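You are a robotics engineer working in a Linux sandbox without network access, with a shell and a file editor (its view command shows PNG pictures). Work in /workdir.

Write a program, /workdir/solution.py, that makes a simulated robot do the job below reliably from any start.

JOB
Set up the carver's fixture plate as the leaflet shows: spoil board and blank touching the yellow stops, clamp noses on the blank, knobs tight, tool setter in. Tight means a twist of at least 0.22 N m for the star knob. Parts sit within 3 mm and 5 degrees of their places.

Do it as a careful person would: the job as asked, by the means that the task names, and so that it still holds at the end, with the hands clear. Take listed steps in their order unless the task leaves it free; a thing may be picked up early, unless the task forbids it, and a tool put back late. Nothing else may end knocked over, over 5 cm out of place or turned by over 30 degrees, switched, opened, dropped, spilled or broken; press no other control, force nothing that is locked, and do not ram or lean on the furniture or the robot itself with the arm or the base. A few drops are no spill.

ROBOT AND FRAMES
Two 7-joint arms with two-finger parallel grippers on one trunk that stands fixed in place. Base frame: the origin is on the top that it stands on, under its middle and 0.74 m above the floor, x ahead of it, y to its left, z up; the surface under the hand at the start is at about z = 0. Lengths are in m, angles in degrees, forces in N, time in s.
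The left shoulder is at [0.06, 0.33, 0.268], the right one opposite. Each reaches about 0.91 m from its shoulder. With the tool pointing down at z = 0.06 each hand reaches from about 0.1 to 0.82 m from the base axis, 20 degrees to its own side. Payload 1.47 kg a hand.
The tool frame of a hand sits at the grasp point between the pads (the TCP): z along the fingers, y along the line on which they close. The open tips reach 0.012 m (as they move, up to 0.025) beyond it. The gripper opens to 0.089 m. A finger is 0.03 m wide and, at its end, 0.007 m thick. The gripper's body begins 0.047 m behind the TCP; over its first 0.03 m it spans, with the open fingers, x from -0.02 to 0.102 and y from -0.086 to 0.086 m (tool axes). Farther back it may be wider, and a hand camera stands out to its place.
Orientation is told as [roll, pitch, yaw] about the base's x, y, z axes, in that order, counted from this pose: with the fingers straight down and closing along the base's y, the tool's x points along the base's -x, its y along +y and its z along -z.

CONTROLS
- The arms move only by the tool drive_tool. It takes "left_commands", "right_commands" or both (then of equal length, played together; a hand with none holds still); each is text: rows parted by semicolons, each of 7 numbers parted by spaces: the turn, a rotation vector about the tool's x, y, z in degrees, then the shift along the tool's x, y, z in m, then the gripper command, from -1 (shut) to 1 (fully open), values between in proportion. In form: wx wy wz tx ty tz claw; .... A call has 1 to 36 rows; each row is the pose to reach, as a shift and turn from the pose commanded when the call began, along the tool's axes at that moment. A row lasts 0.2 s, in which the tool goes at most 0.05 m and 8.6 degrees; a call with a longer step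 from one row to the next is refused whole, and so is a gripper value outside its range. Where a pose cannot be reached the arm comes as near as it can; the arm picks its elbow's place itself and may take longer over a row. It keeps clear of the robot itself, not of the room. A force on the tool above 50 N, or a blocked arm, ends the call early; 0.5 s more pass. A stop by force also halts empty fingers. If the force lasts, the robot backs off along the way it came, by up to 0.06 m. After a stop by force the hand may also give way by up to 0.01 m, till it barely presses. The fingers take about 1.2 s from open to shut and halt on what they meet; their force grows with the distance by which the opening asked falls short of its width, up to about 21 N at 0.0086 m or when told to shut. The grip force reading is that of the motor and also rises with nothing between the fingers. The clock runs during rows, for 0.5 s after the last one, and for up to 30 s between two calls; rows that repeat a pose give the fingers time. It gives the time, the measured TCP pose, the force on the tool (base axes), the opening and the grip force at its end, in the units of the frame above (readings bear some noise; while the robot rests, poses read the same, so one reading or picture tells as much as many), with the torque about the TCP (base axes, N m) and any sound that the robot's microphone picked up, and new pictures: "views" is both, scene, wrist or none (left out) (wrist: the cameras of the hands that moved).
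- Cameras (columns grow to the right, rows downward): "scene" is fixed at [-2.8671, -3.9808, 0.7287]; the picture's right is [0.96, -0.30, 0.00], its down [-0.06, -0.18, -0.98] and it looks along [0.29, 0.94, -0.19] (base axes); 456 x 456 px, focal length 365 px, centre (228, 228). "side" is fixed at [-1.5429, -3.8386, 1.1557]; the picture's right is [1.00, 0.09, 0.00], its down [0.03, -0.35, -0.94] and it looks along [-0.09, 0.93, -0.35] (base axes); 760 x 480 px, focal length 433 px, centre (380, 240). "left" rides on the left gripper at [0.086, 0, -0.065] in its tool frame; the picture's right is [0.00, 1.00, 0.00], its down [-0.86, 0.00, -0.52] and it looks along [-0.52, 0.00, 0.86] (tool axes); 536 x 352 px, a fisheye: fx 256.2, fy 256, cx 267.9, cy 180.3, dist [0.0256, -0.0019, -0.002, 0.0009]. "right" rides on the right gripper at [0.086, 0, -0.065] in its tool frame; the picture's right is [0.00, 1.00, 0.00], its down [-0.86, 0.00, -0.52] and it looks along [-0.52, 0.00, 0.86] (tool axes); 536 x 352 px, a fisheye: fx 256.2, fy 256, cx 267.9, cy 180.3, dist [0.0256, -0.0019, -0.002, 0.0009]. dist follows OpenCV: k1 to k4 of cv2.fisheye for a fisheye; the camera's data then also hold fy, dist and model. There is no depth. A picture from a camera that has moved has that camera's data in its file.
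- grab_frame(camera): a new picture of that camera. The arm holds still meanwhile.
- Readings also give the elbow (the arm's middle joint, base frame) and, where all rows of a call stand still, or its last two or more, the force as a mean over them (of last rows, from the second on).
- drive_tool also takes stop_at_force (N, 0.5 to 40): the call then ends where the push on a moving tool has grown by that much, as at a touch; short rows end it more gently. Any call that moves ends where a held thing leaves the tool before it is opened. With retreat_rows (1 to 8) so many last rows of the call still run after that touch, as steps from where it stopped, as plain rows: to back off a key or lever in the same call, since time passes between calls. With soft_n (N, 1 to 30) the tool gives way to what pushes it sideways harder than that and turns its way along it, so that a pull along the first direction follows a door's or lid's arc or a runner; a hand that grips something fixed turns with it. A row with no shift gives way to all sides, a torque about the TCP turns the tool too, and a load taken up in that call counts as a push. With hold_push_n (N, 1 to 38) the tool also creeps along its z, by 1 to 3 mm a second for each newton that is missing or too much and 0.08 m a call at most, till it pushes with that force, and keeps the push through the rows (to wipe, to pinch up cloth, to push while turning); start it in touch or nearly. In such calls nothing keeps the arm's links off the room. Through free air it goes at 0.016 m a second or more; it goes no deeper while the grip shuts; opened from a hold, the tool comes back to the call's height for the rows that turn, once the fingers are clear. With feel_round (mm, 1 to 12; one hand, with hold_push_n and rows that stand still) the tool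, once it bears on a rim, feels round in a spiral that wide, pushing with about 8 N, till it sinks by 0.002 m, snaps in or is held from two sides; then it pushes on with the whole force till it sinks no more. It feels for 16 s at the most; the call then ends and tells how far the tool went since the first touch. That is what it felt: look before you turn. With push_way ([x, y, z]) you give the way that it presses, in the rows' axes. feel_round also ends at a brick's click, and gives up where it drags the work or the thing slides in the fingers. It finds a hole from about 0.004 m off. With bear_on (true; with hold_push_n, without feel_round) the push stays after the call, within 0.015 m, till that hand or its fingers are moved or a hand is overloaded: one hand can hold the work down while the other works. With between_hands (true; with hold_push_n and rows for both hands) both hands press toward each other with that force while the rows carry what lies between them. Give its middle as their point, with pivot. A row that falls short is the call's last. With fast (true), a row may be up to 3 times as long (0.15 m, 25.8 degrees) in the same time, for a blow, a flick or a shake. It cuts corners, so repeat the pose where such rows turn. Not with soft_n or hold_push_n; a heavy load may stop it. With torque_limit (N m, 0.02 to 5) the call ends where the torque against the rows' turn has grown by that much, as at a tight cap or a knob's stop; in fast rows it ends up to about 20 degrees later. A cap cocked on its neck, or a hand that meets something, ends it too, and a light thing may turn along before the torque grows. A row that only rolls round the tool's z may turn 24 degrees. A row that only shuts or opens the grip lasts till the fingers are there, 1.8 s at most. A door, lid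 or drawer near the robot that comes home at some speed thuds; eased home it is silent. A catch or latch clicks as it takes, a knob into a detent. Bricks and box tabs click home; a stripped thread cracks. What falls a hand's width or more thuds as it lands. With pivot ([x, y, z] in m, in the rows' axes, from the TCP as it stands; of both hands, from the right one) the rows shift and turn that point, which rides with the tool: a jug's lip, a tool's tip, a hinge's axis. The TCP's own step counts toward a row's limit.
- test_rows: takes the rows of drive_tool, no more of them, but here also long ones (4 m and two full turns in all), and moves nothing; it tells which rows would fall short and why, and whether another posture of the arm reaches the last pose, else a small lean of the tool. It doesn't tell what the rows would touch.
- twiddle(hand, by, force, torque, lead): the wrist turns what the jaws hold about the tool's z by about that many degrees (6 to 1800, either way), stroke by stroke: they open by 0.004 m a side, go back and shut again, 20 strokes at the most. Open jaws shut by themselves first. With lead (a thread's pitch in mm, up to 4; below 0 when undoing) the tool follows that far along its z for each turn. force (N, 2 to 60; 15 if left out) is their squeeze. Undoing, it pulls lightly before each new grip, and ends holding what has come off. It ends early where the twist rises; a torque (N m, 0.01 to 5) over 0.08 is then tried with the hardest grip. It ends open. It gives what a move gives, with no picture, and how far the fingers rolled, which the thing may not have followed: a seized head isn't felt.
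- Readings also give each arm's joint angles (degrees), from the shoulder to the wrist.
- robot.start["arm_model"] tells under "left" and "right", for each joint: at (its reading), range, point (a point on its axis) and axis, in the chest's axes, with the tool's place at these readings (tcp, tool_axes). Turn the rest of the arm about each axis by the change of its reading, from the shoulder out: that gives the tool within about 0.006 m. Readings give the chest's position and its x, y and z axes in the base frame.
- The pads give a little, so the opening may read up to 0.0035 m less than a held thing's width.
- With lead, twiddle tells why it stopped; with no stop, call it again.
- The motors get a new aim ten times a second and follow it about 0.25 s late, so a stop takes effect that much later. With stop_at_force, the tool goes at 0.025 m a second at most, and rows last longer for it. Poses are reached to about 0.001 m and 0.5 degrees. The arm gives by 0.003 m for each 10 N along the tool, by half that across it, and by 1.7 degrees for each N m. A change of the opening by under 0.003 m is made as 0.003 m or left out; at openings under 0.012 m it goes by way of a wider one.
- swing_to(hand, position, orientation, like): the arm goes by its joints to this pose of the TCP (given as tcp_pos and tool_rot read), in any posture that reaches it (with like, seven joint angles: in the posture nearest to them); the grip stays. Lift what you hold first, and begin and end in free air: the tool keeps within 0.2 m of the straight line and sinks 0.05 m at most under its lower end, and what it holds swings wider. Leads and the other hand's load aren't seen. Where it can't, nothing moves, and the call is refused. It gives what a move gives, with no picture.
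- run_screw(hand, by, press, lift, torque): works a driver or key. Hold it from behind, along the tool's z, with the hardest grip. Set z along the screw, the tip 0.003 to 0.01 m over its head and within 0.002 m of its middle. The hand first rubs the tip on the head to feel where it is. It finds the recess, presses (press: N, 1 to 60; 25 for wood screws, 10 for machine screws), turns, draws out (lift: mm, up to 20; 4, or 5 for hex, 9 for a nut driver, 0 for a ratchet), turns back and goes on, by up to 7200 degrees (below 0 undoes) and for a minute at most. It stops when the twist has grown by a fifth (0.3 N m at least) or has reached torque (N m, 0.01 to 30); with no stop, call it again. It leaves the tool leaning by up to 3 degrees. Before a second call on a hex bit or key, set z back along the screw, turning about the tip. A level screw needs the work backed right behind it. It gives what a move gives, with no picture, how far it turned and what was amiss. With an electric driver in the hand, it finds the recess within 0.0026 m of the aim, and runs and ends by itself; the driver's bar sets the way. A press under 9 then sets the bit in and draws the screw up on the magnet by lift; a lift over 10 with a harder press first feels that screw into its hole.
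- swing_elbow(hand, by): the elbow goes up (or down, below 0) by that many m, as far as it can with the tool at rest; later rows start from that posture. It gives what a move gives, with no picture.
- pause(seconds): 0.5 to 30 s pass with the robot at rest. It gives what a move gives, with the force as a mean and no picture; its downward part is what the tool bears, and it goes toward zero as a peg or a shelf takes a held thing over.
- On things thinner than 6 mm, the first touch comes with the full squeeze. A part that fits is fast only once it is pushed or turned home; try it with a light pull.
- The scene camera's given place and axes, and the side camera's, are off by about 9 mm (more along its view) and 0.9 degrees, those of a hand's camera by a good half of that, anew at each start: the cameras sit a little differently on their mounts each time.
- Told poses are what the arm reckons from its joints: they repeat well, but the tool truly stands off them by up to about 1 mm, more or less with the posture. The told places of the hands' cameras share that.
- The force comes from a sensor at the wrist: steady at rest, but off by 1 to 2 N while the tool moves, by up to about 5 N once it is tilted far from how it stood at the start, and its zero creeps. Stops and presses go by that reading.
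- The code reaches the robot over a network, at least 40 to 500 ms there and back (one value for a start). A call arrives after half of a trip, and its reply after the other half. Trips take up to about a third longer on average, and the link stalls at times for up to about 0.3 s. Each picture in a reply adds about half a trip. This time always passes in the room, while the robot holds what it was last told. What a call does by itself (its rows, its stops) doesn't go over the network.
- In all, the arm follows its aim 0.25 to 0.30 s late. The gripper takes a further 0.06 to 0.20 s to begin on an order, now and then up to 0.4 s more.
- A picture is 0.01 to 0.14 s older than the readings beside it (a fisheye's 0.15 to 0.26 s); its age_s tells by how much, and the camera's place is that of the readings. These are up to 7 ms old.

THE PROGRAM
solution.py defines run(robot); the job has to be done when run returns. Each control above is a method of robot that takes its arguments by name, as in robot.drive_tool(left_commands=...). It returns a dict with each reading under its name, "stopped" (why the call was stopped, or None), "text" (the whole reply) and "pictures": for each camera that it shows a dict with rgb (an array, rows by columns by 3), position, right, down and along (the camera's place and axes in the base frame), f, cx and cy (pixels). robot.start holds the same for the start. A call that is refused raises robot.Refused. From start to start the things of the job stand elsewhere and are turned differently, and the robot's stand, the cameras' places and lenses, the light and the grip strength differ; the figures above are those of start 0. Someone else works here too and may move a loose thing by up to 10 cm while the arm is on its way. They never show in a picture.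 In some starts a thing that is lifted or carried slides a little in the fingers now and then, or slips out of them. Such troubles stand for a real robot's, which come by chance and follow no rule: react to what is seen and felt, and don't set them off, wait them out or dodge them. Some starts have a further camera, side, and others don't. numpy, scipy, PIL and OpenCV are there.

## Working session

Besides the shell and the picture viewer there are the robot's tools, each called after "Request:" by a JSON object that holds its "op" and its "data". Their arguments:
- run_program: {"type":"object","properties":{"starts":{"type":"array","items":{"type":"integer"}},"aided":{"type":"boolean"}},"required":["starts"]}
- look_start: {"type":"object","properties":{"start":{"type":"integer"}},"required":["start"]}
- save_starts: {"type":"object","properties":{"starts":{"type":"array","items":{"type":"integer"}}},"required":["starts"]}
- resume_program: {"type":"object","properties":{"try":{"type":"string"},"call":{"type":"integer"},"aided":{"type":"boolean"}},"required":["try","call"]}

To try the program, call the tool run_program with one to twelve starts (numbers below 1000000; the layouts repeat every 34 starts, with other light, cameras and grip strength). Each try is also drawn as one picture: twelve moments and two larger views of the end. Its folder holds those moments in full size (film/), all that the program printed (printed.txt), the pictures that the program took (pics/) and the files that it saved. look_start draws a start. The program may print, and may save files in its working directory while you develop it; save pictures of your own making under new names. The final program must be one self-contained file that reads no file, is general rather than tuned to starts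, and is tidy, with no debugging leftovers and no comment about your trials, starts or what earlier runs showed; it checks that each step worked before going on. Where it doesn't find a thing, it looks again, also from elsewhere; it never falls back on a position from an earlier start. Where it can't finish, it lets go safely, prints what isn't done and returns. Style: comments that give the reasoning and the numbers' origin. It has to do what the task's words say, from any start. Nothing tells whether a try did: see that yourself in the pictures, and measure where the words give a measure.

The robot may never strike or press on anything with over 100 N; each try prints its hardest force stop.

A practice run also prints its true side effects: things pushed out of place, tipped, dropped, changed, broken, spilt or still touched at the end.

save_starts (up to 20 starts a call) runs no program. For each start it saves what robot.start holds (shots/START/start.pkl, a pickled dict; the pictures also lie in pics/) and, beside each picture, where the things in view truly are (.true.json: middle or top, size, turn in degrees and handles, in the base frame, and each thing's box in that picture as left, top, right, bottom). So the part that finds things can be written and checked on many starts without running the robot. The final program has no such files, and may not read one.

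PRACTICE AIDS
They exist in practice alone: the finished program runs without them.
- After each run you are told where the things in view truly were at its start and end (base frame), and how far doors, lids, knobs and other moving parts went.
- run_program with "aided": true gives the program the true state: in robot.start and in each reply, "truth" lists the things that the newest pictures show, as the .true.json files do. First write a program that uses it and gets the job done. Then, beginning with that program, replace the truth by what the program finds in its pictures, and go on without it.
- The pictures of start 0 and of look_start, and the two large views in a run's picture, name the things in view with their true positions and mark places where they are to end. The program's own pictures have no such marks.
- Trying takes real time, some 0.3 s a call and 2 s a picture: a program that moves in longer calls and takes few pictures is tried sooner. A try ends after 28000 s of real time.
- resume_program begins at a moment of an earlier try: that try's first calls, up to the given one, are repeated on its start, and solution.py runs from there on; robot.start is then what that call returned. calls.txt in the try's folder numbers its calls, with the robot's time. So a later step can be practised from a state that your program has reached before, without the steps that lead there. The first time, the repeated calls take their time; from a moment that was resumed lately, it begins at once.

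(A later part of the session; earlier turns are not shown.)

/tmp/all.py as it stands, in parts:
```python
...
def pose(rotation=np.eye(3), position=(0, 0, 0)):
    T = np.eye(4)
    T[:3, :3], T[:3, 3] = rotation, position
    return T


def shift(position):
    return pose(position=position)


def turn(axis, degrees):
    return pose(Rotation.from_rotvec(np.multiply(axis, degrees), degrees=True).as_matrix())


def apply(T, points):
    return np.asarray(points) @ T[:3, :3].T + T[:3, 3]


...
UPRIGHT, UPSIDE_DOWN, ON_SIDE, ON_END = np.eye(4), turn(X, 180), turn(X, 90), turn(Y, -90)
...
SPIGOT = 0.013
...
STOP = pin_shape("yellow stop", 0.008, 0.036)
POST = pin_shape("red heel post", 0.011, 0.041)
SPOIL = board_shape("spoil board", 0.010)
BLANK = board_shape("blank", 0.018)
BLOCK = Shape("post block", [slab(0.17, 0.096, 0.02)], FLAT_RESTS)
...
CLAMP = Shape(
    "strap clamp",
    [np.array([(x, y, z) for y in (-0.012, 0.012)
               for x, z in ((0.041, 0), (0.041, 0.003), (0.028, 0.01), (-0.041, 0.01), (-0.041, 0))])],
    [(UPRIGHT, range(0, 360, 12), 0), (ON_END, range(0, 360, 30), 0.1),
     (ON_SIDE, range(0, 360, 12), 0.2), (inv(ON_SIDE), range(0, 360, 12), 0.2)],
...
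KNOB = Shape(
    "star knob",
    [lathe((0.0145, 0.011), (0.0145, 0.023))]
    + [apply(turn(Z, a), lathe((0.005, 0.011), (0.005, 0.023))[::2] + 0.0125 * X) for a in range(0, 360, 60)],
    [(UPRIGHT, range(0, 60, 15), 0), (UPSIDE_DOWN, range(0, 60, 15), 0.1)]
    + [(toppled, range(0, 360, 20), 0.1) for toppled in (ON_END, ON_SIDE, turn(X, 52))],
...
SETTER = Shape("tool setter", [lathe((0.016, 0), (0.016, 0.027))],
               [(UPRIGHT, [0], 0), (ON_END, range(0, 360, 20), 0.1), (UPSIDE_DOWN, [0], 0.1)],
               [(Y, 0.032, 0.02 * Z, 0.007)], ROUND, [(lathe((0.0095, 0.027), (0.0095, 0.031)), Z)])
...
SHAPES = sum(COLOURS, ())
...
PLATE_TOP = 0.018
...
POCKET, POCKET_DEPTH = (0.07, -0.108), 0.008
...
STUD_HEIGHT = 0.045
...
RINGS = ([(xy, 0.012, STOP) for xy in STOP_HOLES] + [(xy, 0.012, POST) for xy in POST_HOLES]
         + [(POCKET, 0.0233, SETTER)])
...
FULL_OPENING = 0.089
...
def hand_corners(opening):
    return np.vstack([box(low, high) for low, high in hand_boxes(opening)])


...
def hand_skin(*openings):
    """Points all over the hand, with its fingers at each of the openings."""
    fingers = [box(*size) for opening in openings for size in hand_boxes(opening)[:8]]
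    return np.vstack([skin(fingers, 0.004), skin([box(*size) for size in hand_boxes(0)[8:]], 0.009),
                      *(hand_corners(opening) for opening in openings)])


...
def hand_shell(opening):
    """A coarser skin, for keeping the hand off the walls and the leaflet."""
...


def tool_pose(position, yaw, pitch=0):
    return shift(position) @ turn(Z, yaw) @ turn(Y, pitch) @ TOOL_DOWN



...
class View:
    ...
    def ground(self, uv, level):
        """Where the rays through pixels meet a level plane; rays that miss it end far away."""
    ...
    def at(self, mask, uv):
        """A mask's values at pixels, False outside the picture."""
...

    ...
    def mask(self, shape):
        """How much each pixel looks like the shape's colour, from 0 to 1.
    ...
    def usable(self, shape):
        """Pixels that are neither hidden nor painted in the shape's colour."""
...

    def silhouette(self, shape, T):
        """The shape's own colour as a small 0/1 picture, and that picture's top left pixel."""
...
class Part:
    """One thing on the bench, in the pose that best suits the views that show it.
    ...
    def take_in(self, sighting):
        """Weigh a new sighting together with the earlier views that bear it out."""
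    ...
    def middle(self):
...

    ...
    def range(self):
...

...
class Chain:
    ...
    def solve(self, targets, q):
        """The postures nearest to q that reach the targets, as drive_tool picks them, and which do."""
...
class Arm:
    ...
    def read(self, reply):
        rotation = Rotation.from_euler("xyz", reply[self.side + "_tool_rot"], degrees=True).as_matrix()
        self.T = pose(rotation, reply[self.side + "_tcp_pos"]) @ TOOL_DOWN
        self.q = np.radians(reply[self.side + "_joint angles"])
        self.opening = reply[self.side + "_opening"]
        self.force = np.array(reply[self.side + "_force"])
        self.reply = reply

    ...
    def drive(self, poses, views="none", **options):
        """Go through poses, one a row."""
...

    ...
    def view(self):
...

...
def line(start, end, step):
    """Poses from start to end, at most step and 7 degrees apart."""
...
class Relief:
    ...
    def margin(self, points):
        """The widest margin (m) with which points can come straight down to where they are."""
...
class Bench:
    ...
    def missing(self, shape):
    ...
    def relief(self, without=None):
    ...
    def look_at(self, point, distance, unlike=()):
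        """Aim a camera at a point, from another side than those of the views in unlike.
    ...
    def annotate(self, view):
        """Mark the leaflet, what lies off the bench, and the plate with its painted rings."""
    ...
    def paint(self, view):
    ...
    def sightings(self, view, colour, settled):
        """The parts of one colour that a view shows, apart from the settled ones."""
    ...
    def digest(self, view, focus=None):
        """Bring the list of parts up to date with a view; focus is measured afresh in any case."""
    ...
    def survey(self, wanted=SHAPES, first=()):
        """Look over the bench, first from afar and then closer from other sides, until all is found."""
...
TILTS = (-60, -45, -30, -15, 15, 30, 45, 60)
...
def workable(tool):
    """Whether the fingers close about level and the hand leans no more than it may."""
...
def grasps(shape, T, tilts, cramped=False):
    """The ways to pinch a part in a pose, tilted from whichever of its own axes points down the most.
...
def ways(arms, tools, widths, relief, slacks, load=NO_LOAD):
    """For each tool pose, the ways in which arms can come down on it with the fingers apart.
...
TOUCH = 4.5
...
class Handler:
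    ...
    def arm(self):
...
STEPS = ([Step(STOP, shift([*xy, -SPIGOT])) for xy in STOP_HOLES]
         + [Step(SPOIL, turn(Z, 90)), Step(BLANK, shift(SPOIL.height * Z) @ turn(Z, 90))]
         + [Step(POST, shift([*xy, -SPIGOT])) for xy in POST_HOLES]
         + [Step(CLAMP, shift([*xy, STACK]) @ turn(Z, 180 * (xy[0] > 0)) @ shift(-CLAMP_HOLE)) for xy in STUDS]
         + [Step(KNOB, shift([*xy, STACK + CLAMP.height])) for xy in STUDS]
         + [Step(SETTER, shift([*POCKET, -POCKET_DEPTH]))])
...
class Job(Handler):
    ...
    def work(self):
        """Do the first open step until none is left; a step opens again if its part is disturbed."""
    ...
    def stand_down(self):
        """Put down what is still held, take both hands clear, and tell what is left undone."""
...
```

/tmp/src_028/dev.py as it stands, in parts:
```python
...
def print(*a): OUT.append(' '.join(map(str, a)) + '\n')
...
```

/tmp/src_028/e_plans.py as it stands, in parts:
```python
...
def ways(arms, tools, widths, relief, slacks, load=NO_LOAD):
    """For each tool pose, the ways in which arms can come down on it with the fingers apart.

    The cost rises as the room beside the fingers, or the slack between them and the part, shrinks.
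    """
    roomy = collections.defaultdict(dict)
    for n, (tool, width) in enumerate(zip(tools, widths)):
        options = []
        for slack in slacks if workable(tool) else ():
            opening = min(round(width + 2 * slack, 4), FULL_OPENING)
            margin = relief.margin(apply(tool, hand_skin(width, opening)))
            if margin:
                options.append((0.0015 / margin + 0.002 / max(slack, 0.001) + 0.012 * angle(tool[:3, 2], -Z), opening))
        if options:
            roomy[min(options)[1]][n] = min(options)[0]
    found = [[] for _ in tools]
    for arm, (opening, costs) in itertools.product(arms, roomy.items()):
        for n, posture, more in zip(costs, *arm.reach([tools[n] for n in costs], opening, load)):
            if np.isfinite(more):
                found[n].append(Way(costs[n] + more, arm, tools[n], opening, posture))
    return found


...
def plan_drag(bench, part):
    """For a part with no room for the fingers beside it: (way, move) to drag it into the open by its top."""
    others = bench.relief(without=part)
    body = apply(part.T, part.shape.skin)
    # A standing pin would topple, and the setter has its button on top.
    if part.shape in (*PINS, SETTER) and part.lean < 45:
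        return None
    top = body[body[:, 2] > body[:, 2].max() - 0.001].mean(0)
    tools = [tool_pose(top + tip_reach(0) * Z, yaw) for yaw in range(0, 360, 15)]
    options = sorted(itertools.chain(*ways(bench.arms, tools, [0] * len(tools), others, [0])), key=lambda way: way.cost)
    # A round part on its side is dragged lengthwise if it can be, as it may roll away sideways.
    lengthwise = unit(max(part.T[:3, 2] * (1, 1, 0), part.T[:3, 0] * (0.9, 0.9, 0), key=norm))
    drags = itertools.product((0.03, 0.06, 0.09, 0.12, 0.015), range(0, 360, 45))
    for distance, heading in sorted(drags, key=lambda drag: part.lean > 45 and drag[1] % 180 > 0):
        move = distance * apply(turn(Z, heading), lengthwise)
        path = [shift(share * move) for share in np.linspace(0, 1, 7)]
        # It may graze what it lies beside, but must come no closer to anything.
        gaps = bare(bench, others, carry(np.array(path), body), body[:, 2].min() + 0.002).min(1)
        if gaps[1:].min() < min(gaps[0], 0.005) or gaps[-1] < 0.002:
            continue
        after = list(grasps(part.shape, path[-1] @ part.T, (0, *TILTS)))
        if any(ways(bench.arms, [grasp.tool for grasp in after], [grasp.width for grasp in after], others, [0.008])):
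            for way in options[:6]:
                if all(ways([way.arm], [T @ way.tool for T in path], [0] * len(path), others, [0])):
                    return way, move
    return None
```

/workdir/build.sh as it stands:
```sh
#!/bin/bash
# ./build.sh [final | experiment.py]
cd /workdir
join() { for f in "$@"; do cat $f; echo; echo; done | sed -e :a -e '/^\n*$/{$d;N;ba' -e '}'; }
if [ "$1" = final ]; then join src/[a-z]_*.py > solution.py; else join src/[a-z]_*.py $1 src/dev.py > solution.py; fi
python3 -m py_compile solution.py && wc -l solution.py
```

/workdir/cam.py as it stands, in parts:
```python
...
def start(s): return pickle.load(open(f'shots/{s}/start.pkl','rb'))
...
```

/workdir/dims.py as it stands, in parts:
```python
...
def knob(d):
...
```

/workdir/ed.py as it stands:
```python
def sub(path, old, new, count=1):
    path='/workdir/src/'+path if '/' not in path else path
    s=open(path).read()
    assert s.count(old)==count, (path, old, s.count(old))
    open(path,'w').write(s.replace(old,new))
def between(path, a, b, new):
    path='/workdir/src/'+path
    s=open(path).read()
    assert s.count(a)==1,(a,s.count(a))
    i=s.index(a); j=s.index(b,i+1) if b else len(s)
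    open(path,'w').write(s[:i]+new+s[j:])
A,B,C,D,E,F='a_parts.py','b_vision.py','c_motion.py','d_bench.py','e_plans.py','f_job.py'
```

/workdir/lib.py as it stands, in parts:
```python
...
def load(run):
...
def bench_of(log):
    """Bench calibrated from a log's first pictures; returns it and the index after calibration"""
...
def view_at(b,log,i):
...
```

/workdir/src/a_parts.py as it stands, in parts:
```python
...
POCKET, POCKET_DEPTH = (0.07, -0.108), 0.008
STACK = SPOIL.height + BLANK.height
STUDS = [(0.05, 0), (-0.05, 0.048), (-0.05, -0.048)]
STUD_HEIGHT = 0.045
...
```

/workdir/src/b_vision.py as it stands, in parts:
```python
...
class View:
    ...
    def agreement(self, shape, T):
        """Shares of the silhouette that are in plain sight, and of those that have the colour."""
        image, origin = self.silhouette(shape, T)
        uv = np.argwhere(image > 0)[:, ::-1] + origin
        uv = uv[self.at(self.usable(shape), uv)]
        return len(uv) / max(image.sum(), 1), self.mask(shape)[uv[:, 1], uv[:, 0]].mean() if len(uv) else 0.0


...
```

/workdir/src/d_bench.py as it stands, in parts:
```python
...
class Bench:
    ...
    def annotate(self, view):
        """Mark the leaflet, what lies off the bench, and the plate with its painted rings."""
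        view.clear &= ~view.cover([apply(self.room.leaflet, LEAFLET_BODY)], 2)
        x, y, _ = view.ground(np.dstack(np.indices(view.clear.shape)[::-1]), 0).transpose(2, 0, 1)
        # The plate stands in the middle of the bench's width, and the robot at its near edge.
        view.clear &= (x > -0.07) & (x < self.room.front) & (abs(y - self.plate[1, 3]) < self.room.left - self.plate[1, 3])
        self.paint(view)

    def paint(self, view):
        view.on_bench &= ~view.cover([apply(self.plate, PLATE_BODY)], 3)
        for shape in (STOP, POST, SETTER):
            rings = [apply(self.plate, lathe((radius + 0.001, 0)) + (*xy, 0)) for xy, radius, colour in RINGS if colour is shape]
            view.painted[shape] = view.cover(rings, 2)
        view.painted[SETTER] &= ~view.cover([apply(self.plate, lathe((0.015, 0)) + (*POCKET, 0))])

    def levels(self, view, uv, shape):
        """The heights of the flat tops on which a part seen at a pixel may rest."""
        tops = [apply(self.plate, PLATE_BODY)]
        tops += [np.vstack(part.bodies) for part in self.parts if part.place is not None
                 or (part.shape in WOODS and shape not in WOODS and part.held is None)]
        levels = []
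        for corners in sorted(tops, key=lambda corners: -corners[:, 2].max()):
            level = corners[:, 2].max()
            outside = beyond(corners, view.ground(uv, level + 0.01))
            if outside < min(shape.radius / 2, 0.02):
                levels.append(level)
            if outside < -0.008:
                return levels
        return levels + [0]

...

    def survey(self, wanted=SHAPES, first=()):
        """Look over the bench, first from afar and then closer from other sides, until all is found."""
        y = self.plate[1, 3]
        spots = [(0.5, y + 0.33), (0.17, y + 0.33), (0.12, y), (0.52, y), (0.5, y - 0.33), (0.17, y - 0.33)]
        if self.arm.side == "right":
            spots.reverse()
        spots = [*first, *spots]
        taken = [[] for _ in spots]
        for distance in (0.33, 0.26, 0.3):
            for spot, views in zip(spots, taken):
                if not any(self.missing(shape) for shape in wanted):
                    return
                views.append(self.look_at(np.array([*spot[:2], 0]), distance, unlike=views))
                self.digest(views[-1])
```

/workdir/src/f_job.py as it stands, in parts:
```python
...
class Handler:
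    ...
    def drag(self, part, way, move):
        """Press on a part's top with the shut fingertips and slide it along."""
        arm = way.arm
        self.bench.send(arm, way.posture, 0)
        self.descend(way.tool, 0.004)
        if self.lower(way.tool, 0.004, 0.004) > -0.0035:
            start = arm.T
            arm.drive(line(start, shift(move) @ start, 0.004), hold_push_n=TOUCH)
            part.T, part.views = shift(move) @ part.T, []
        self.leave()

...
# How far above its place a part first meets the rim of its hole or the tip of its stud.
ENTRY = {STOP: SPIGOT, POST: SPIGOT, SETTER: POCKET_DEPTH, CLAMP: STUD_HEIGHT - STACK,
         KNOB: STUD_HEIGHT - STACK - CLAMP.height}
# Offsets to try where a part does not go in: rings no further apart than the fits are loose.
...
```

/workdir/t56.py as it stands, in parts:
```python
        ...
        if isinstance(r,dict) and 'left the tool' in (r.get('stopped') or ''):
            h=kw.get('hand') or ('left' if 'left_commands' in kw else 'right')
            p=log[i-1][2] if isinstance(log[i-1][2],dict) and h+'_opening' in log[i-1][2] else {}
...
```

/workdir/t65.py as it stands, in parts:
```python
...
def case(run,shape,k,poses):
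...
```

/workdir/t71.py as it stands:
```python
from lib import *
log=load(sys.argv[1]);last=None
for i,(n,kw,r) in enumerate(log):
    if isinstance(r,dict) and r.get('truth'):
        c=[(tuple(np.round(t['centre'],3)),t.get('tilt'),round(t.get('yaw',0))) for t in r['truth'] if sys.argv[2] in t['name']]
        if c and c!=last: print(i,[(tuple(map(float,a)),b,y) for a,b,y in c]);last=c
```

```bash
cd /workdir && export OMP_NUM_THREADS=1 && cat t70.py; timeout 550 python3 t70.py 2>&1 | cut -c1-200 | tail -40
```

```text
# natural slips: where the part was and where it ended
import glob,pickle,numpy as np,sys,re
for f in sorted(glob.glob('runs/0*/log.pkl')):
    d=f[:-7]
    try:txt=open(d+'dev.txt').read()
    except: txt=''
    if not ('left the tool' in txt or 'slipped' in txt or 'did not come up' in txt):continue
    log=pickle.load(open(f,'rb'))
    for i,(n,kw,r) in enumerate(log):
        if isinstance(r,dict) and r.get('stopped') and 'left the tool' in r['stopped']:
            side='left' if 'left hand' in r['stopped'] else 'right'
            g=[l for l in txt.split('\n') if re.match(r'\[(\d+)\] grip',l) and int(l[1:l.index(']')])<=i]
            name=g[-1].split(' tilt')[0].split()[-2] if g else '?'
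            later=[t for _,_,x in log[i+2:i+25] if isinstance(x,dict) for t in x.get('truth',[]) if name in t['name']]
            before={tuple(np.round(t['centre'],2)) for _,_,x in log[:i] if isinstance(x,dict) for t in x.get('truth',[]) if name in t['name']}
            new=[t for t in later if tuple(np.round(t['centre'],2)) not in before and t['centre'][2]<.06]
            print(d[5:],i,n,name,np.round(r[side+'_tcp_pos'],2),'->',new and (new[0]['centre'],new[0].get('tilt')))
014_start13/ 137 drive_tool board [0.11 0.18 0.13] -> ([0.114, 0.178, 0.005], 0)
016_start13/ 201 drive_tool blank [0.35 0.24 0.04] -> ([0.341, 0.218, 0.009], 0)
016_start13/ 345 drive_tool clamp [ 0.33 -0.37  0.13] -> ([0.328, -0.36, 0.005], 0)
016_start27/ 345 swing_to post [0.2  0.2  0.15] -> ([0.43, 0.104, 0.035], 0)
016_start27/ 585 drive_tool clamp [ 0.45 -0.4   0.13] -> ([0.441, -0.388, 0.012], 90)
017_start24/ 97 drive_tool stop [0.48 0.16 0.15] -> ([0.369, 0.048, 0.04], 1)
020_start14/ 177 drive_tool blank [0.36 0.3  0.13] -> ([0.362, 0.282, 0.009], 0)
020_start14/ 304 swing_to post [0.39 0.11 0.16] -> ([0.428, 0.133, 0.039], 0)
020_start17/ 419 swing_to setter [ 0.38 -0.42  0.15] -> ([0.364, -0.453, 0.016], 0)
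020_start17/ 433 swing_to setter [ 0.41 -0.25  0.14] -> ([0.42, -0.298, 0.016], 0)
020_start2/ 479 drive_tool setter [0.08 0.08 0.13] -> ([0.092, 0.063, 0.016], 0)
022_start10/ 48 swing_to stop [0.5  0.19 0.15] -> ([0.525, 0.243, 0.008], 90)
022_start13/ 115 drive_tool stop [ 0.33 -0.15  0.14] -> ([0.37, -0.179, 0.026], 90)
023_start22/ 140 drive_tool board [0.13 0.12 0.04] -> ([0.146, 0.139, 0.02], 0)
023_start26/ 386 drive_tool clamp [0.49 0.14 0.12] -> ([0.529, -0.321, 0.02], 0)
024_start33/ 314 drive_tool clamp [ 0.17 -0.02  0.13] -> ([0.201, -0.126, 0.02], 0)
026_start33/ 360 swing_to post [0.33 0.   0.15] -> ([0.303, -0.194, 0.011], 90)
027_start13/ 125 swing_to stop [0.19 0.07 0.13] -> ([0.165, 0.062, 0.008], 90)
027_start13/ 231 drive_tool blank [0.34 0.31 0.13] -> ([0.335, 0.288, 0.009], 0)
027_start13/ 286 drive_tool post [0.5  0.31 0.18] -> ([0.514, 0.316, 0.021], 0)
027_start13/ 468 swing_to clamp [0.22 0.16 0.13] -> ([0.169, 0.114, 0.005], 180)
027_start16/ 109 drive_tool stop [0.52 0.36 0.09] -> ([0.483, 0.354, 0.008], 90)
027_start16/ 534 drive_tool clamp [ 0.44 -0.3   0.05] -> ([0.43, -0.296, 0.02], 0)
027_start16/ 826 drive_tool setter [ 0.19 -0.34  0.15] -> ([0.194, -0.256, 0.016], 180)
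027_start16/ 899 drive_tool setter [ 0.36 -0.46  0.14] -> ([0.401, -0.208, 0.037], 180)
027_start16/ 942 drive_tool setter [ 0.4  -0.21  0.17] -> []
```

```bash
cd /workdir && export OMP_NUM_THREADS=1 && cat pv.py && python3 pv.py 027_start9 117 131 162 174
```

```text
# python3 pv.py run i j k ... -> v/p.png of wrist pictures at or before those calls (rotated 180)
from lib import *
log=load(sys.argv[1]);ims=[]
for i in map(int,sys.argv[2:]):
    while not (isinstance(log[i][2],dict) and log[i][2]['pictures']):i-=1
    p=next(iter(log[i][2]['pictures'].values()));im=np.ascontiguousarray(p['rgb'][::-1,::-1,::-1])
    cv2.putText(im,str(i),(4,16),0,.6,(0,255,255),2);ims.append(im)
sheet('v/p.png',ims,min(3,len(ims)) if len(ims)!=4 else 2)
```

View /workdir/v/p.png

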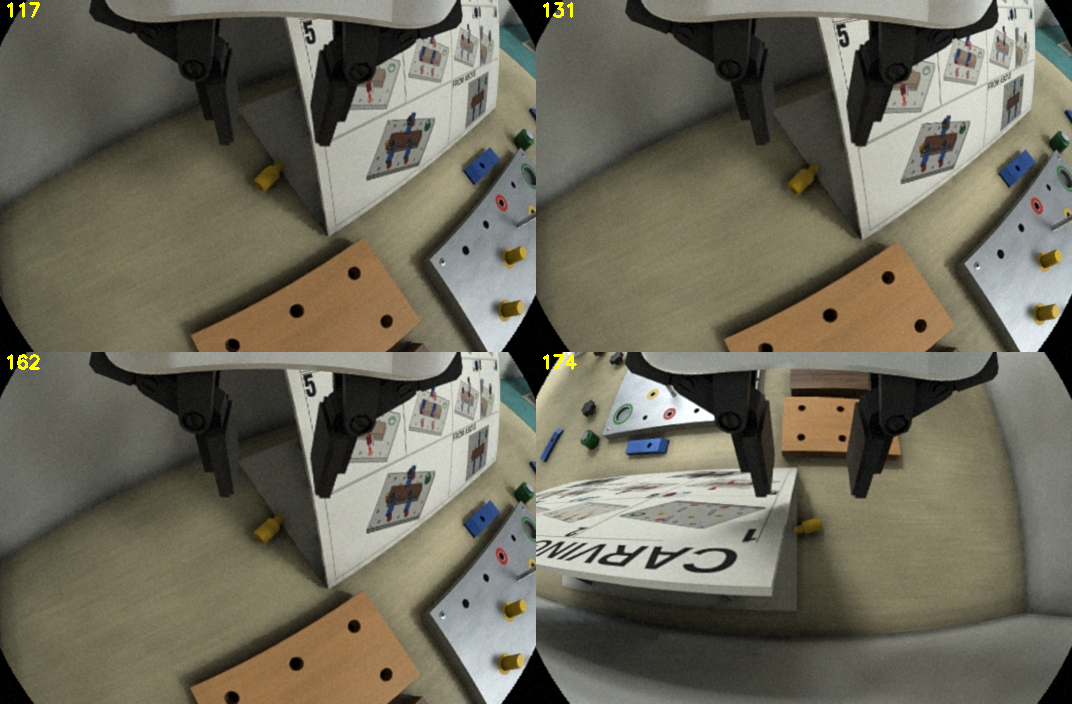

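```bash
cd /workdir && export OMP_NUM_THREADS=1 && cat > t73.py <<'E'
from t65 import *
log=load('027_start9');b0,pics=bench_of(log);last=None
for i in (117,131,162,174):
    v=view_at(b0,log,i);b0.annotate(v)
    for x in b0.sightings(v,(STOP,),[]):
        if x.middle[0]>.55:
            print(i,x.middle,x.T[:3,2],round(x.misfit,2))
            if last is None:last=x
            else:last.take_in(x);print('  joint',last.middle,last.T[:3,2],round(last.misfit,2))
b,j,step=case('027_start9',STOP,2,[(pose(last.T[:3,:3]),last.middle)])
p=j.part;R=b.relief(p);print(b.room.gap(apply(p.T,STOP.skin)).min())
G=list(grasps(STOP,p.T,(0,*TILTS),True))
for g in G:
    t=g.tool;tilt=np.degrees(np.arctan2(t[2,0],-t[2,2]))
    gap=b.room.gap(apply(t,hand_shell(.03))).min()
    if gap>0:
        w=ways(b.arms,[t],[g.width],R,(.008,.005,.003))[0]
        print(round(tilt),g.width,t[:3,2].round(2),round(gap,4),R.margin(apply(t,hand_skin(g.width,g.width+.01))),[(x.arm.side,round(x.cost,2),np.degrees(x.posture).round()) for x in w])
out=[];print(solve(b,j,step,out),out)
E
python3 t73.py
```

```text
117 [0.6053 0.321  0.008 ] [-0.331   0.9436 -0.    ] 0.15
131 [0.605  0.3211 0.008 ] [-0.3075  0.9515 -0.    ] 0.1
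  joint [0.6052 0.3209 0.008 ] [-0.3203  0.9473 -0.    ] 0.15
162 [0.6051 0.321  0.008 ] [-0.3078  0.9514 -0.    ] 0.1
  joint [0.6052 0.3209 0.008 ] [-0.3156  0.9489 -0.    ] 0.13
174 [0.6041 0.3254 0.008 ] [-0.3174  0.9483 -0.    ] 0.16
  joint [0.6053 0.3208 0.008 ] [-0.3082  0.9513 -0.0001] 0.2
-0.00795725142081069
-30 0.016 [ 0.15 -0.48 -0.87] 0.0 0.012 []
-15 0.016 [ 0.08 -0.25 -0.97] 0.0011 0.012 []
-15 0.016 [ 0.08 -0.25 -0.97] 0.0039 0.012 []
60 0.016 [ 0.27 -0.82 -0.5 ] 0.0028 0.012 []
False ['!![0.605 0.321 0.008]l90']
```

```bash
cd /workdir && export OMP_NUM_THREADS=1 && cat > e6.py <<'E'
from ed import *
sub(A,'''STACK = SPOIL.height + BLANK.height
''','''SUNK = {STOP: SPIGOT, POST: SPIGOT, SETTER: POCKET_DEPTH}
STACK = SPOIL.height + BLANK.height
''')
sub(F,'''ENTRY = {STOP: SPIGOT, POST: SPIGOT, SETTER: POCKET_DEPTH, CLAMP: STUD_HEIGHT - STACK,
         KNOB: STUD_HEIGHT - STACK - CLAMP.height}''','''ENTRY = {**SUNK, CLAMP: STUD_HEIGHT - STACK, KNOB: STUD_HEIGHT - STACK - CLAMP.height}''')
sub(B,'''        """Shares of the silhouette that are in plain sight, and of those that have the colour."""
        image, origin = self.silhouette(shape, T)
        uv = np.argwhere(image > 0)[:, ::-1] + origin
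        uv = uv[self.at(self.usable(shape), uv)]
        return len(uv) / max(image.sum(), 1), self.mask(shape)[uv[:, 1], uv[:, 0]].mean() if len(uv) else 0.0
''','''        """Shares of the silhouette that are in sight (over paint, by half), and of those that have the colour."""
        image, origin = self.silhouette(shape, T)
        uv = np.argwhere(image > 0)[:, ::-1] + origin
        clear, uv = self.at(self.clear, uv).sum(), uv[self.at(self.usable(shape), uv)]
        return (clear + len(uv)) / max(2 * image.sum(), 1), self.mask(shape)[uv[:, 1], uv[:, 0]].mean() if len(uv) else 0.0
''')
sub(D,'''        """The heights of the flat tops on which a part seen at a pixel may rest."""
''','''        """The heights of the flat tops on which a part seen at a pixel may rest; it may also have dropped into its hole."""
''')
sub(D,'''        levels = []
        for corners''','''        spot = apply(inv(self.plate), view.ground(uv, PLATE_TOP + 0.018))[:2]
        levels = [PLATE_TOP - SUNK[shape] for xy, radius, colour in RINGS if colour is shape and norm(spot - xy) < radius]
        for corners''')
between(D,'''        x, y, _ = view.ground(np.dstack''','''    def paint(''','''        pixels, y = np.dstack(np.indices(view.clear.shape)[::-1]), self.plate[1, 3]
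        # The plate stands in the middle of the bench's width, and the robot at its near edge.
        on, over = ((spots[..., 0] > -0.07) & (spots[..., 0] < self.room.front) & (abs(spots[..., 1] - y) < self.room.left - y)
                    for spots in (view.ground(pixels, 0), view.ground(pixels, 0.03)))
        # A part at a wall shows against its foot, where the shade is as dark and grey as a knob.
        view.clear &= on | over
        view.painted[KNOB] = ~on
        self.paint(view)

''')
between(D,'''    def survey(''',None,'''    def survey(self, wanted=SHAPES, first=()):
        """Look over the bench from afar, then closer from other sides, then along its rim, until all is found."""
        inner = [(0.5, 0.33), (0.17, 0.33), (0.12, 0), (0.52, 0), (0.5, -0.33), (0.17, -0.33)]
        rim = [(0.66, 0.3), (0.55, 0.52), (0.15, 0.52), (0, 0.15), (0, -0.15), (0.15, -0.52), (0.55, -0.52), (0.66, -0.3)]
        taken = collections.defaultdict(list)
        for spots, distance in ((inner, 0.33), (inner, 0.26), (rim, 0.28), (inner, 0.3)):
            spots = [(x, y + self.plate[1, 3]) for x, y in spots[::1 if self.arm.side == "left" else -1]]
            for spot in [tuple(point[:2]) for point in first] + spots:
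                if not any(self.missing(shape) for shape in wanted):
                    return
                views = taken[tuple(np.round(spot, 1))]
                views.append(self.look_at(np.array([*spot, 0]), distance, unlike=views))
                self.digest(views[-1])
''')
E
python3 e6.py; python3 t66.py setter 027_start16 2>&1 | tail -22 | cut -c1-110; cat t68.py; python3 t66.py post 027_start7 | tail
```

```text
16 904 1.1 lean 180/180 m0.10 | joint 1.1 lean 180 m0.10 n2 False 
16 922 1.5 lean 0/180 m0.05 | joint 1.5 lean 0 m0.05 n1 True BAD
16 924 1.0 lean 180/180 m0.01 | joint 0.6 lean 180 m0.10 n2 True 
16 927 9.8 lean 180/180 m0.09 | joint 0.5 lean 180 m0.06 n3 True 
16 929 0.9 lean 180/180 m0.01 | joint 0.5 lean 180 m0.06 n3 True 
16 931 10.7 lean 180/180 m0.16 | joint 0.6 lean 180 m0.09 n3 True 
16 933 1.8 lean 0/180 m0.03 | joint 0.7 lean 180 m0.07 n3 True 
16 947 2.6 lean 90/112 m0.34 | joint 3.8 lean 180 m0.33 n3 True BAD
16 963 10.4 lean 90/112 m0.31 | joint 3.6 lean 180 m0.30 n3 True BAD
16 969 3.7 lean 0/112 m0.19 | joint 4.3 lean 0 m0.08 n3 True BAD
027_start16 1018 MISSED 112 [0.405, -0.207, 0.028]
027_start16 1047 MISSED 112 [0.405, -0.207, 0.028]
027_start16 1071 MISSED 112 [0.405, -0.207, 0.028]
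16 1077 5.6 lean 180/112 m0.02 | joint 4.2 lean 0 m0.08 n3 True BAD
027_start16 1123 MISSED 112 [0.405, -0.207, 0.028]
027_start16 1151 MISSED 112 [0.405, -0.207, 0.028]
027_start16 1175 MISSED 112 [0.405, -0.207, 0.028]
16 1181 3.5 lean 90/112 m0.40 | joint 4.1 lean 0 m0.09 n3 True BAD
027_start16 1228 MISSED 112 [0.405, -0.207, 0.028]
16 1257 2.1 lean 90/112 m0.27 | joint 3.7 lean 0 m0.09 n3 True BAD
16 1282 10.3 lean 90/112 m0.33 | joint 3.3 lean 0 m0.37 n3 True BAD
16 1288 4.6 lean 0/112 m0.26 | joint 4.2 lean 0 m0.10 n3 True BAD
# single-view sightings of loose parts against truth over whole runs: python3 t68.py runs...
from lib import *
import lib;lib.dev=lambda *a:None
st=collections.defaultdict(list);t0=time.process_time()
for run in sys.argv[1:]:
    log=load(run);b,pics=bench_of(log)
    for i in pics[::3]:
        r=log[i][2];side=next(iter(r['pictures']));p=r['pictures'][side]
        if r[side+'_tcp_pos'][2]<.1 or r[side+'_gripper_force']>3:continue
        v=view_at(b,log,i);b.annotate(v)
        for shape in (STOP,POST,CLAMP,KNOB,SETTER):
            ts=[t for t in r.get('truth',[]) if NAMES.get(t['name']) is shape and not b.on_plate(np.array(t['centre'])) and t['centre'][2]<.045 and norm(np.subtract(t['centre'],p['position']))<.36 and v.at(cv2.erode(v.clear.astype(np.uint8),disc(14))>0,v.project(np.array(t['centre'])))]
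            if not ts:continue
            S=b.sightings(v,(shape,),[])
            for t in ts:
                c=[x for x in S if norm(x.middle-t['centre'])<.03]
                ok=bool(c) and norm(c[0].middle-t['centre'])<.005 and abs(c[0].lean-t['tilt'])<10
                st[shape.name].append((bool(c),ok,c[0].misfit if c else 1))
                if c and not ok:print(run,i,compare(c[0],[t]))
for k,a in st.items():a=np.array(a);print(k,len(a),'found',a[:,0].sum(),'ok',a[:,1].sum(),'misfit',np.percentile(a[a[:,1]>0,2],[50,75,90]).round(2))
print('cpu',time.process_time()-t0)
```

```bash
cd /workdir && export OMP_NUM_THREADS=1 && R="023_start12 023_start18 023_start20 024_start28 024_start30 024_start0"; (SRC=/tmp/src_028 python3 t68.py $R > /tmp/o1.txt 2>&1 &) ; sleep 2; python3 t68.py $R > /tmp/o2.txt 2>&1; sleep 5; cut -c1-170 /tmp/o1.txt; echo; cut -c1-170 /tmp/o2.txt
```

```text
023_start12 53 red heel post  [0.189 0.327] err [-9.5 18.6 -0.5] dyaw 0.0 lean 180/0 misfit 0.39 range 0.35 n1
023_start12 77 yellow stop    [0.144 0.103] err [-13.1   7.1 -10. ] dyaw 0.0 lean 90/0 misfit 0.19 range 0.28 n1
023_start12 83 yellow stop    [0.141 0.104] err [-16.4   7.9 -10. ] dyaw 0.0 lean 90/0 misfit 0.19 range 0.31 n1
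024_start28 56 red heel post  [0.22  0.127] err [-19.1  17.4 -10. ] dyaw 0.0 lean 90/19 misfit 0.31 range 0.30 n1
024_start28 62 red heel post  [0.226 0.12 ] err [-12.9  10.5 -10. ] dyaw 0.0 lean 90/19 misfit 0.34 range 0.31 n1
024_start28 121 red heel post  [0.24  0.117] err [ 0.6  7.1 -0.5] dyaw 0.0 lean 0/19 misfit 0.48 range 0.18 n1
024_start30 52 yellow stop    [0.284 0.168] err [ -5.2   9.5 -10. ] dyaw 0.0 lean 90/0 misfit 0.20 range 0.27 n1
yellow stop 29 found 28.0 ok 25.0 misfit [0.14 0.23 0.32]
red heel post 54 found 54.0 ok 50.0 misfit [0.06 0.09 0.13]
strap clamp 29 found 29.0 ok 29.0 misfit [0.07 0.12 0.33]
tool setter 20 found 20.0 ok 20.0 misfit [0.22 0.33 0.46]
star knob 39 found 39.0 ok 39.0 misfit [0.15 0.2  0.25]
cpu 27.187900461999998

023_start12 53 red heel post  [0.189 0.327] err [-9.5 18.6 -0.5] dyaw 0.0 lean 180/0 misfit 0.39 range 0.35 n1
023_start12 77 yellow stop    [0.144 0.103] err [-13.1   7.1 -10. ] dyaw 0.0 lean 90/0 misfit 0.19 range 0.28 n1
023_start12 83 yellow stop    [0.141 0.104] err [-16.4   7.9 -10. ] dyaw 0.0 lean 90/0 misfit 0.19 range 0.31 n1
024_start28 56 red heel post  [0.22  0.127] err [-19.1  17.4 -10. ] dyaw 0.0 lean 90/19 misfit 0.31 range 0.30 n1
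024_start28 62 red heel post  [0.226 0.12 ] err [-12.9  10.5 -10. ] dyaw 0.0 lean 90/19 misfit 0.34 range 0.31 n1
024_start28 121 red heel post  [0.24  0.117] err [ 0.6  7.1 -0.5] dyaw 0.0 lean 0/19 misfit 0.48 range 0.18 n1
024_start30 52 yellow stop    [0.284 0.168] err [ -5.2   9.5 -10. ] dyaw 0.0 lean 90/0 misfit 0.20 range 0.27 n1
yellow stop 29 found 28.0 ok 25.0 misfit [0.14 0.23 0.32]
red heel post 54 found 54.0 ok 50.0 misfit [0.06 0.09 0.13]
strap clamp 29 found 29.0 ok 29.0 misfit [0.07 0.12 0.33]
tool setter 20 found 20.0 ok 20.0 misfit [0.22 0.33 0.46]
star knob 39 found 39.0 ok 39.0 misfit [0.15 0.2  0.25]
cpu 29.521351882
```

```bash
cd /workdir && export OMP_NUM_THREADS=1 && python3 t71.py 027_start8 "star knob" | tail -1 | cut -c1-250; python3 t71.py 027_start7 "heel post" | tail -2 | cut -c1-250;  python3 t71.py 027_start3 "yellow stop" | tail -2 | cut -c1-250; cat > e7.py <<'E'
from ed import *
sub(E,'''        for slack in slacks if workable(tool) else ():''','''        for slack in slacks:''')
between(E,'''    top = body[body[:, 2] > body''','''    options = sorted(itertools.chain''','''    top, tools = body[body[:, 2] > body[:, 2].max() - 0.001], []
    # Beside something tall the hand leans away sideways, far enough for its body to stay behind the tips.
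    for yaw, roll in itertools.product(range(0, 360, 15), (0, 40, -40)):
        tool = tool_pose((0, 0, 0), yaw) @ turn(X, roll)
        hand = apply(tool, hand_corners(0))
        spot = top.mean(0) + 0.6 * bool(roll) * (top[(top @ tool[:3, 2]).argmin()] - top.mean(0))
        tools.append(shift(spot - hand[hand[:, 2] < hand[:, 2].min() + 0.0005].mean(0)) @ tool)
''')
sub(F,'''            arm.drive(line(start, shift(move) @ start, 0.004), hold_push_n=TOUCH)''','''            arm.drive(line(start, shift(move) @ start, 0.004), hold_push_n=TOUCH, push_way=(-start[2, :3]).tolist())''')
E
python3 e7.py
python3 - <<'E'
s=open('t65.py').read()
s=s.replace("CASES={","CASES={'l9':('027_start9',STOP,2,[(turn(Z,-72)@ON_END,(0.605,0.323))]),\n 'k8':('027_start8',KNOB,2,[(UPRIGHT,(0.156,-0.317))]),\n 'k8b':('027_start8',KNOB,2,[(UPSIDE_DOWN,(0.156,-0.317))]),\n 'w7':('027_start7',POST,2,[(turn(Z,90)@ON_END,(0.737,0.268))]),\n 'w7b':('027_start7',POST,2,[(turn(Z,50)@ON_END,(0.715,0.268))]),\n")
open('t65.py','w').write(s)
E
python3 t65.py l9 k8 k8b w7 w7b k33a k1 c1 k5
```

```text
678 [((0.156, -0.317, 0.012), 180, 172), ((0.383, -0.002, 0.067), 0, -118), ((0.283, 0.046, 0.067), 0, 62)]
1049 [((0.737, 0.268, 0.011), 90, -18), ((0.245, 0.046, 0.026), 0, -30)]
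1054 [((0.737, 0.268, 0.011), 90, -18), ((0.421, -0.002, 0.026), 0, -144), ((0.245, 0.046, 0.026), 0, -30)]
83 [((0.333, 0.097, 0.023), 0, 5), ((0.122, 0.363, 0.008), 90, 25), ((0.369, 0.047, 0.039), 0, 26)]
84 [((0.333, 0.097, 0.023), 0, 5), ((0.122, 0.363, 0.008), 90, 25), ((0.369, 0.048, 0.023), 0, 26)]
ok  l9 DRAG stoL30> stoR 6s
ok  k8 DRAG knoL15> knoR 2s
ok  k8b DRAG knoL30>f9 knoL30>f8 knoL 13s
BAD w7 !![0.737 0.268 0.011]l90 6s
ok  w7b DRAG posL45>(2.3) posL30> posL 8s
BAD k33a !![ 0.137 -0.309  0.012]l180 10s
ok  k1 DRAG knoR30> knoR60>f5 knoR 9s
ok  c1 claL45> claR30> claL30>f5 claR 14s
ok  k5 knoR60>(2.5)f5 knoR 3s
```

```bash
cd /workdir && cat x_drag.py; cat rp.py | head -30; sed -n 660,690p runs/027_start8/calls.txt | cut -c1-120; grep -n "TEST DROP star\|no hand" runs/027_start8/dev.txt | head -5; grep -n "grip star" runs/027_start8/dev.txt | tail -2 | cut -c1-150
```

```text
def run(robot):
    job = Job(robot); b = job.bench
    b.get_bearings(); b.survey()
    todo = [p for p in b.parts if p.shape in PINS and p.lean > 60][:1]
    for p in todo:
        try:
            b.inspect(p)
            plan = plan_drag(b, p)
            print(p.shape.name, 'at', p.middle.round(4), p.T[:3, :3].round(2).tolist(), 'plan', plan and (plan[0].arm.side, plan[1].round(3)))
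            if plan:
                job.drag(p, *plan); b.inspect(p)
                print('   now', p.middle.round(4), p.T[:3, :3].round(2).tolist(), p in b.parts)
        except Trouble as e: print(e)
    job.fitted = []; job.stand_down()
"""Replay a run with the solution.py that made it. replay(run, patch, upto) -> (module dict, job)"""
import glob,pickle,cv2,numpy as np,os,sys
class Done(BaseException):pass
class Replay:
    class Refused(Exception):pass
    def __init__(s,log,upto):s.log=log;s.i=0;s.upto=upto or len(log)-1;s.start=s.dec(log[0][2])
    def dec(s,r):
        return {**r,'pictures':{k:{**p,'rgb':cv2.imdecode(np.frombuffer(p['rgb'],np.uint8),1)} for k,p in r['pictures'].items()}}
    def __getattr__(s,name):
        def f(**kw):
            if s.i>=s.upto:raise Done
            s.i+=1;n,k,r=s.log[s.i]
            if n!=name:print('DESYNC',s.i,n,name);raise Done
            if not isinstance(r,dict):raise s.Refused(r)
            return s.dec(r)
        return f
def replay(run,patch=None,upto=None):
    d=glob.glob(f'/workdir/runs/{run}')[0]
    M={'__name__':'sol'};src=open(d+'/solution.py').read().split('\n_survey = Bench.survey')[0]
    exec(compile(src,d+'/solution.py','exec'),M)
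    robot=Replay(pickle.load(open(d+'/log.pkl','rb')),upto);M['robot']=robot
    if patch:patch(M,robot)
    job=M['Job'](robot)
    try:job.work()
    except (Done,M['Trouble']):pass
    return M,job
660 1345.0 s drive_tool
661 1346.4 s swing_to
662 1346.5 s test_rows
663 1350.8 s drive_tool
664 1352.5 s drive_tool
665 1354.1 s drive_tool
666 1355.0 s drive_tool
667 1356.5 s drive_tool
668 1357.9 s drive_tool
669 1359.7 s swing_to
670 1360.7 s drive_tool
671 1360.9 s test_rows
672 1363.3 s drive_tool
673 1365.0 s drive_tool
674 1428.2 s twiddle
675 1492.2 s twiddle
676 1527.2 s twiddle
677 1528.6 s drive_tool
678 1529.5 s drive_tool
679 1530.7 s drive_tool
680 1547.9 s swing_to
681 1548.9 s drive_tool
682 1551.0 s drive_tool
683 1552.1 s drive_tool
684 1569.1 s swing_to
685 1570.1 s drive_tool
686 1572.0 s drive_tool
687 1573.0 s drive_tool
688 1589.2 s swing_to
689 1590.1 s drive_tool
690 1591.9 s drive_tool
177:TEST DROP star knob
196:TEST DROP star knob
216:star knob: no hand can get at it.
217:star knob: no hand can get at it.
218:star knob: no hand can get at it.
198:[649] grip star knob right tilt 30 open 0.0321 at [ 0.139 -0.209  0.012] fit [0.84 0.09 0.01] 0.052 0.8687142 0.9776766 q [34, -20, 0, 173, 21, 53
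202:[668] grip star knob right tilt 0 open 0.0321 at [ 0.36  -0.443  0.012] fit [-0.086  0.06   0.058] 0.1604 0.8769117 0.9547483 q [-11, -3, -10, 160
```

```bash
cd /workdir && cat > mk_resume.py <<'E'
# python3 mk_resume.py run n_fitted [last_step] -> x_resume.py (for resume_program)
import pickle,sys,base64,cv2,numpy as np
run,n=sys.argv[1],int(sys.argv[2]);last=int(sys.argv[3]) if len(sys.argv)>3 else 15
log=pickle.load(open(f'runs/{run}/log.pkl','rb'));st=dict(log[0][2]);st.pop('truth',None)
for p in st['pictures'].values():
    im=cv2.imdecode(np.frombuffer(p['rgb'],np.uint8),1);p['rgb']=cv2.resize(im,None,fx=.25,fy=.25,interpolation=cv2.INTER_AREA).tolist()
    for k in p:
        if isinstance(p[k],np.ndarray):p[k]=p[k].tolist()
d=pickle.load(open(f'runs/{run}/bench.pkl','rb'))
def plain(x):
    if isinstance(x,np.ndarray):return x.tolist()
    if isinstance(x,np.generic):return x.item()
    if isinstance(x,dict):return {k:plain(v) for k,v in x.items()}
    if isinstance(x,(list,tuple)):return [plain(v) for v in x]
    return x
import zlib,json
blob=base64.b64encode(zlib.compress(json.dumps(plain([st,d])).encode())).decode()
open('x_resume.py','w').write(f'''import base64, json, zlib
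OLD, SAVED = json.loads(zlib.decompress(base64.b64decode("{blob}")))
def run(robot):
    for p in OLD['pictures'].values(): p['rgb'] = np.array(p['rgb'], np.uint8)
    now = robot.pause(seconds=0.5)
    robot.start = {{**OLD, **{{k: v for k, v in now.items() if k != 'pictures'}}}}
    del STEPS[{last}:]
    job = Job(robot); b = job.bench
    def bearings():
        vars(b.room).update({{k: np.array(v) for k, v in SAVED['room'].items()}})
        for a, (m, p) in zip(b.arms, SAVED['arms']): a.mount, a.plate, a.aim = np.array(m), np.array(p), min(a.opening, FULL_OPENING)
        b.arm = min(b.arms, key=lambda a: a.T[2, 3]); b.plate = b.arm.plate
        def part(shape, T, place=None):
            p = Part.__new__(Part); p.shape, p.T, p.place, p.held, p.views, p.picked, p.misfit = shape, T, place, None, [], [], 0
            p.guesses = [(T, 0)]; b.parts.append(p); return p
        for n, s in enumerate(STEPS[:{n}]): job.fitted[n] = part(s.shape, b.plate @ s.place, s.place)
        part(BLOCK, np.array([T for name, T, _ in SAVED['parts'] if name == BLOCK.name][0]))
    b.get_bearings = bearings
    try: job.work()
    except Trouble as trouble: print(f"Giving up: {{trouble}}.")
    job.stand_down()
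''')
E
python3 mk_resume.py 027_start9 2 3 && ./build.sh x_resume.py; sed -n 106,110p runs/027_start9/calls.txt
```

```text
2400 solution.py
106 205.5 s drive_tool
107 206.9 s drive_tool
108 207.9 s drive_tool
109 215.7 s swing_to
110 217.4 s swing_to
```

Request:
{"op": "resume_program", "data": {"try": "027_start9", "call": 108, "aided": true}}

```text
start 9: the program ran to its end; ended at 735 s after 235 calls; force stops 0; side effects: none; picture: runs/028_start9/film.png
truly, at the start (base frame, m): yellow stop middle [0.282, 0.478, 0.018], turned -88.0 degrees; red heel post middle [0.365, 0.526, 0.021], turned 118.0 degrees; blue strap clamp middle [0.473, 0.059, 0.005], turned -3.0 degrees; yellow stop middle [0.096, 0.123, 0.018], turned -95.0 degrees; red heel post middle [0.114, 0.259, 0.021], turned -60.0 degrees; blue strap clamp middle [0.427, -0.242, 0.005], turned 66.0 degrees; yellow stop middle [0.552, 0.37, 0.018], turned 87.0 degrees; red heel post middle [0.199, 0.298, 0.021], turned -155.0 degrees; blue strap clamp middle [0.126, -0.077, 0.005], turned 94.0 degrees; spoil board middle [0.272, 0.352, 0.005], turned -88.0 degrees; thick carving blank middle [0.354, 0.385, 0.009], turned -87.0 degrees; green tool setter middle [0.444, -0.085, 0.016], turned 160.0 degrees; star knob middle [0.224, -0.108, 0.012], turned -46.0 degrees; star knob middle [0.364, -0.126, 0.012], turned 165.0 degrees; star knob middle [0.163, -0.198, 0.012], turned 75.0 degrees; drilled post block middle [0.453, 0.373, 0.01], turned -90.0 degrees
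truly, at the end (base frame, m): yellow stop middle [0.333, 0.196, 0.023], turned -163.0 degrees; red heel post middle [0.365, 0.526, 0.021], turned 118.0 degrees; blue strap clamp middle [0.473, 0.059, 0.005], turned -3.0 degrees; yellow stop middle [0.369, 0.148, 0.023], turned -95.0 degrees; red heel post middle [0.114, 0.259, 0.021], turned -60.0 degrees; blue strap clamp middle [0.427, -0.242, 0.005], turned 66.0 degrees; yellow stop middle [0.631, 0.319, 0.008], turned 60.0 degrees; red heel post middle [0.199, 0.298, 0.021], turned -155.0 degrees; blue strap clamp middle [0.126, -0.077, 0.005], turned 94.0 degrees; spoil board middle [0.272, 0.352, 0.005], turned -88.0 degrees; thick carving blank middle [0.354, 0.385, 0.009], turned -87.0 degrees; green tool setter middle [0.444, -0.085, 0.016], turned 160.0 degrees; star knob middle [0.224, -0.108, 0.012], turned -46.0 degrees; star knob middle [0.364, -0.126, 0.012], turned 165.0 degrees; star knob middle [0.163, -0.198, 0.012], turned 75.0 degrees
yellow stop: no hand can get at it.
yellow stop: it had to be dragged into the open.
yellow stop: it had to be dragged into the open.
yellow stop: it had to be dragged into the open.
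yellow stop: it had to be dragged into the open.
yellow stop: it had to be dragged into the open.
yellow stop: it had to be dragged into the open.
yellow stop: it had to be dragged into the open.
yellow stop: it had to be dragged into the open.
yellow stop: it had to be dragged into the open.
yellow stop: it had to be dragged into the open.
yellow stop: no hand can get at it.
yellow stop: it had to be dragged into the open.
yellow stop: no hand can get at it.
Giving up: the yellow stop could not be put in its place.
Not done: yellow stop.
calls 236 cpu 115
```

```bash
cd /workdir && export OMP_NUM_THREADS=1 && grep "drag \|drag \[" runs/028_start9/dev.txt | cut -c1-120; python3 - <<'E'
from lib import *
log=load('028_start9')
k=0
for i,(n,kw,r) in enumerate(log):
    if 'hold_push_n' in kw:
        s='left' if 'left_commands' in kw else 'right'
        for j in (i-2,i-1,i,i+1):
            x=log[j][2];print(j,s,x[s+'_tcp_pos'],x[s+'_tool_rot'],x[s+'_force'],x['stopped'])
        print(kw.get('push_way'),r['text'][:300].replace('\n',' | '))
        k+=1
        if k>1:break
E
python3 t71.py 028_start9 "yellow stop" | grep -o "((0\.[56].*" | cut -c1-60 | uniq
```

```text
[19] drag [0.604 0.324 0.008] [-0.009  0.028  0.   ]
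[34] drag [0.603 0.322 0.008] [-0.01   0.028  0.   ]
[50] drag [0.605 0.321 0.008] [-0.011  0.028  0.   ]
[66] drag [0.62  0.325 0.008] [-0.011  0.028  0.   ]
[82] drag [0.622 0.324 0.008] [-0.012  0.028  0.   ]
[99] drag [0.626 0.324 0.008] [-0.016  0.026  0.   ]
[115] drag [0.626 0.323 0.008] [-0.017  0.025  0.   ]
[133] drag [0.63  0.321 0.008] [-0.019  0.023  0.   ]
[153] drag [0.632 0.321 0.008] [-0.022  0.021  0.   ]
[172] drag [0.633 0.321 0.008] [-0.023  0.019  0.   ]
[190] drag [0.635 0.321 0.008] [-0.049  0.035  0.   ]
24 left [0.6018, 0.3485, 0.0438] [40.4, -0.2, -180.0] [0.7, 0.1, -0.2] None
25 left [0.6018, 0.3477, 0.0375] [39.9, 0.2, -180.0] [0.5, 0.5, 0.4] stopped in row 8 (left hand): the force on the tool changed by as much as was asked; the commanded pose now lies on the row's line, as far along as the tool got
26 left [0.5917, 0.3759, 0.027] [39.8, 0.2, -179.9] [0.7, 0.1, -0.3] None
27 left [0.5916, 0.3759, 0.1288] [39.7, 0.2, -179.9] [0.2, -0.1, -0.4] None
[-0.0034906514152237317, -0.641445723638492, 0.7671604779826634] time_s: 271.4 | left_tcp_pos: [0.5917, 0.3759, 0.027] | left_tool_rot: [39.8, 0.2, -179.9] | left_force: [0.7, 0.1, -0.3] | left_wrist_torque: [-0.05, 0.06, -0.08] | left_opening: 0.0 | left_gripper_force: 22.5 | left_joint angles: [-25.2, 39.0, 7.8, 101.4, 38.3, 60.3, -44.1] | left_elbow: [0.2671, 0.419, 0.4631] | r
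39 left [0.6004, 0.3454, 0.0429] [40.0, 0.1, -180.0] [0.5, 0.4, -0.1] None
40 left [0.6009, 0.347, 0.0371] [40.0, -0.3, -179.9] [-0.2, -0.3, 2.3] None
41 left [0.5907, 0.3753, 0.0266] [40.0, -0.3, -179.9] [0.2, 0.2, -0.3] None
42 left [0.5902, 0.3747, 0.1294] [39.9, -0.3, -179.9] [0.4, -0.2, -0.1] None
[0.0052359638314195805, -0.6427787985130287, 0.7660339423712919] time_s: 305.9 | left_tcp_pos: [0.5907, 0.3753, 0.0266] | left_tool_rot: [40.0, -0.3, -179.9] | left_force: [0.2, 0.2, -0.3] | left_wrist_torque: [-0.07, 0.01, -0.04] | left_opening: 0.0 | left_gripper_force: 22.6 | left_joint angles: [-25.0, 39.2, 7.6, 101.2, 38.2, 60.8, -43.7] | left_elbow: [0.2671, 0.4192, 0.4619
((0.604, 0.325, 0.008), 90, 18)]
((0.604, 0.325, 0.008), 90, 19)]
((0.604, 0.322, 0.008), 90, 19)]
((0.605, 0.321, 0.008), 90, 22)]
((0.605, 0.321, 0.008), 90, 21)]
((0.62, 0.325, 0.008), 90, 23)]
((0.622, 0.324, 0.008), 90, -160)]
((0.622, 0.324, 0.008), 90, -157)]
((0.626, 0.325, 0.008), 90, -149)]
((0.626, 0.323, 0.008), 90, 34)]
((0.629, 0.322, 0.008), 90, -139)]
((0.63, 0.322, 0.008), 90, -139)]
((0.631, 0.322, 0.008), 90, -134)]
((0.631, 0.322, 0.008), 90, -133)]
((0.633, 0.322, 0.008), 90, -130)]
((0.635, 0.322, 0.008), 90, -125)]
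((0.631, 0.319, 0.008), 90, 60)]
```

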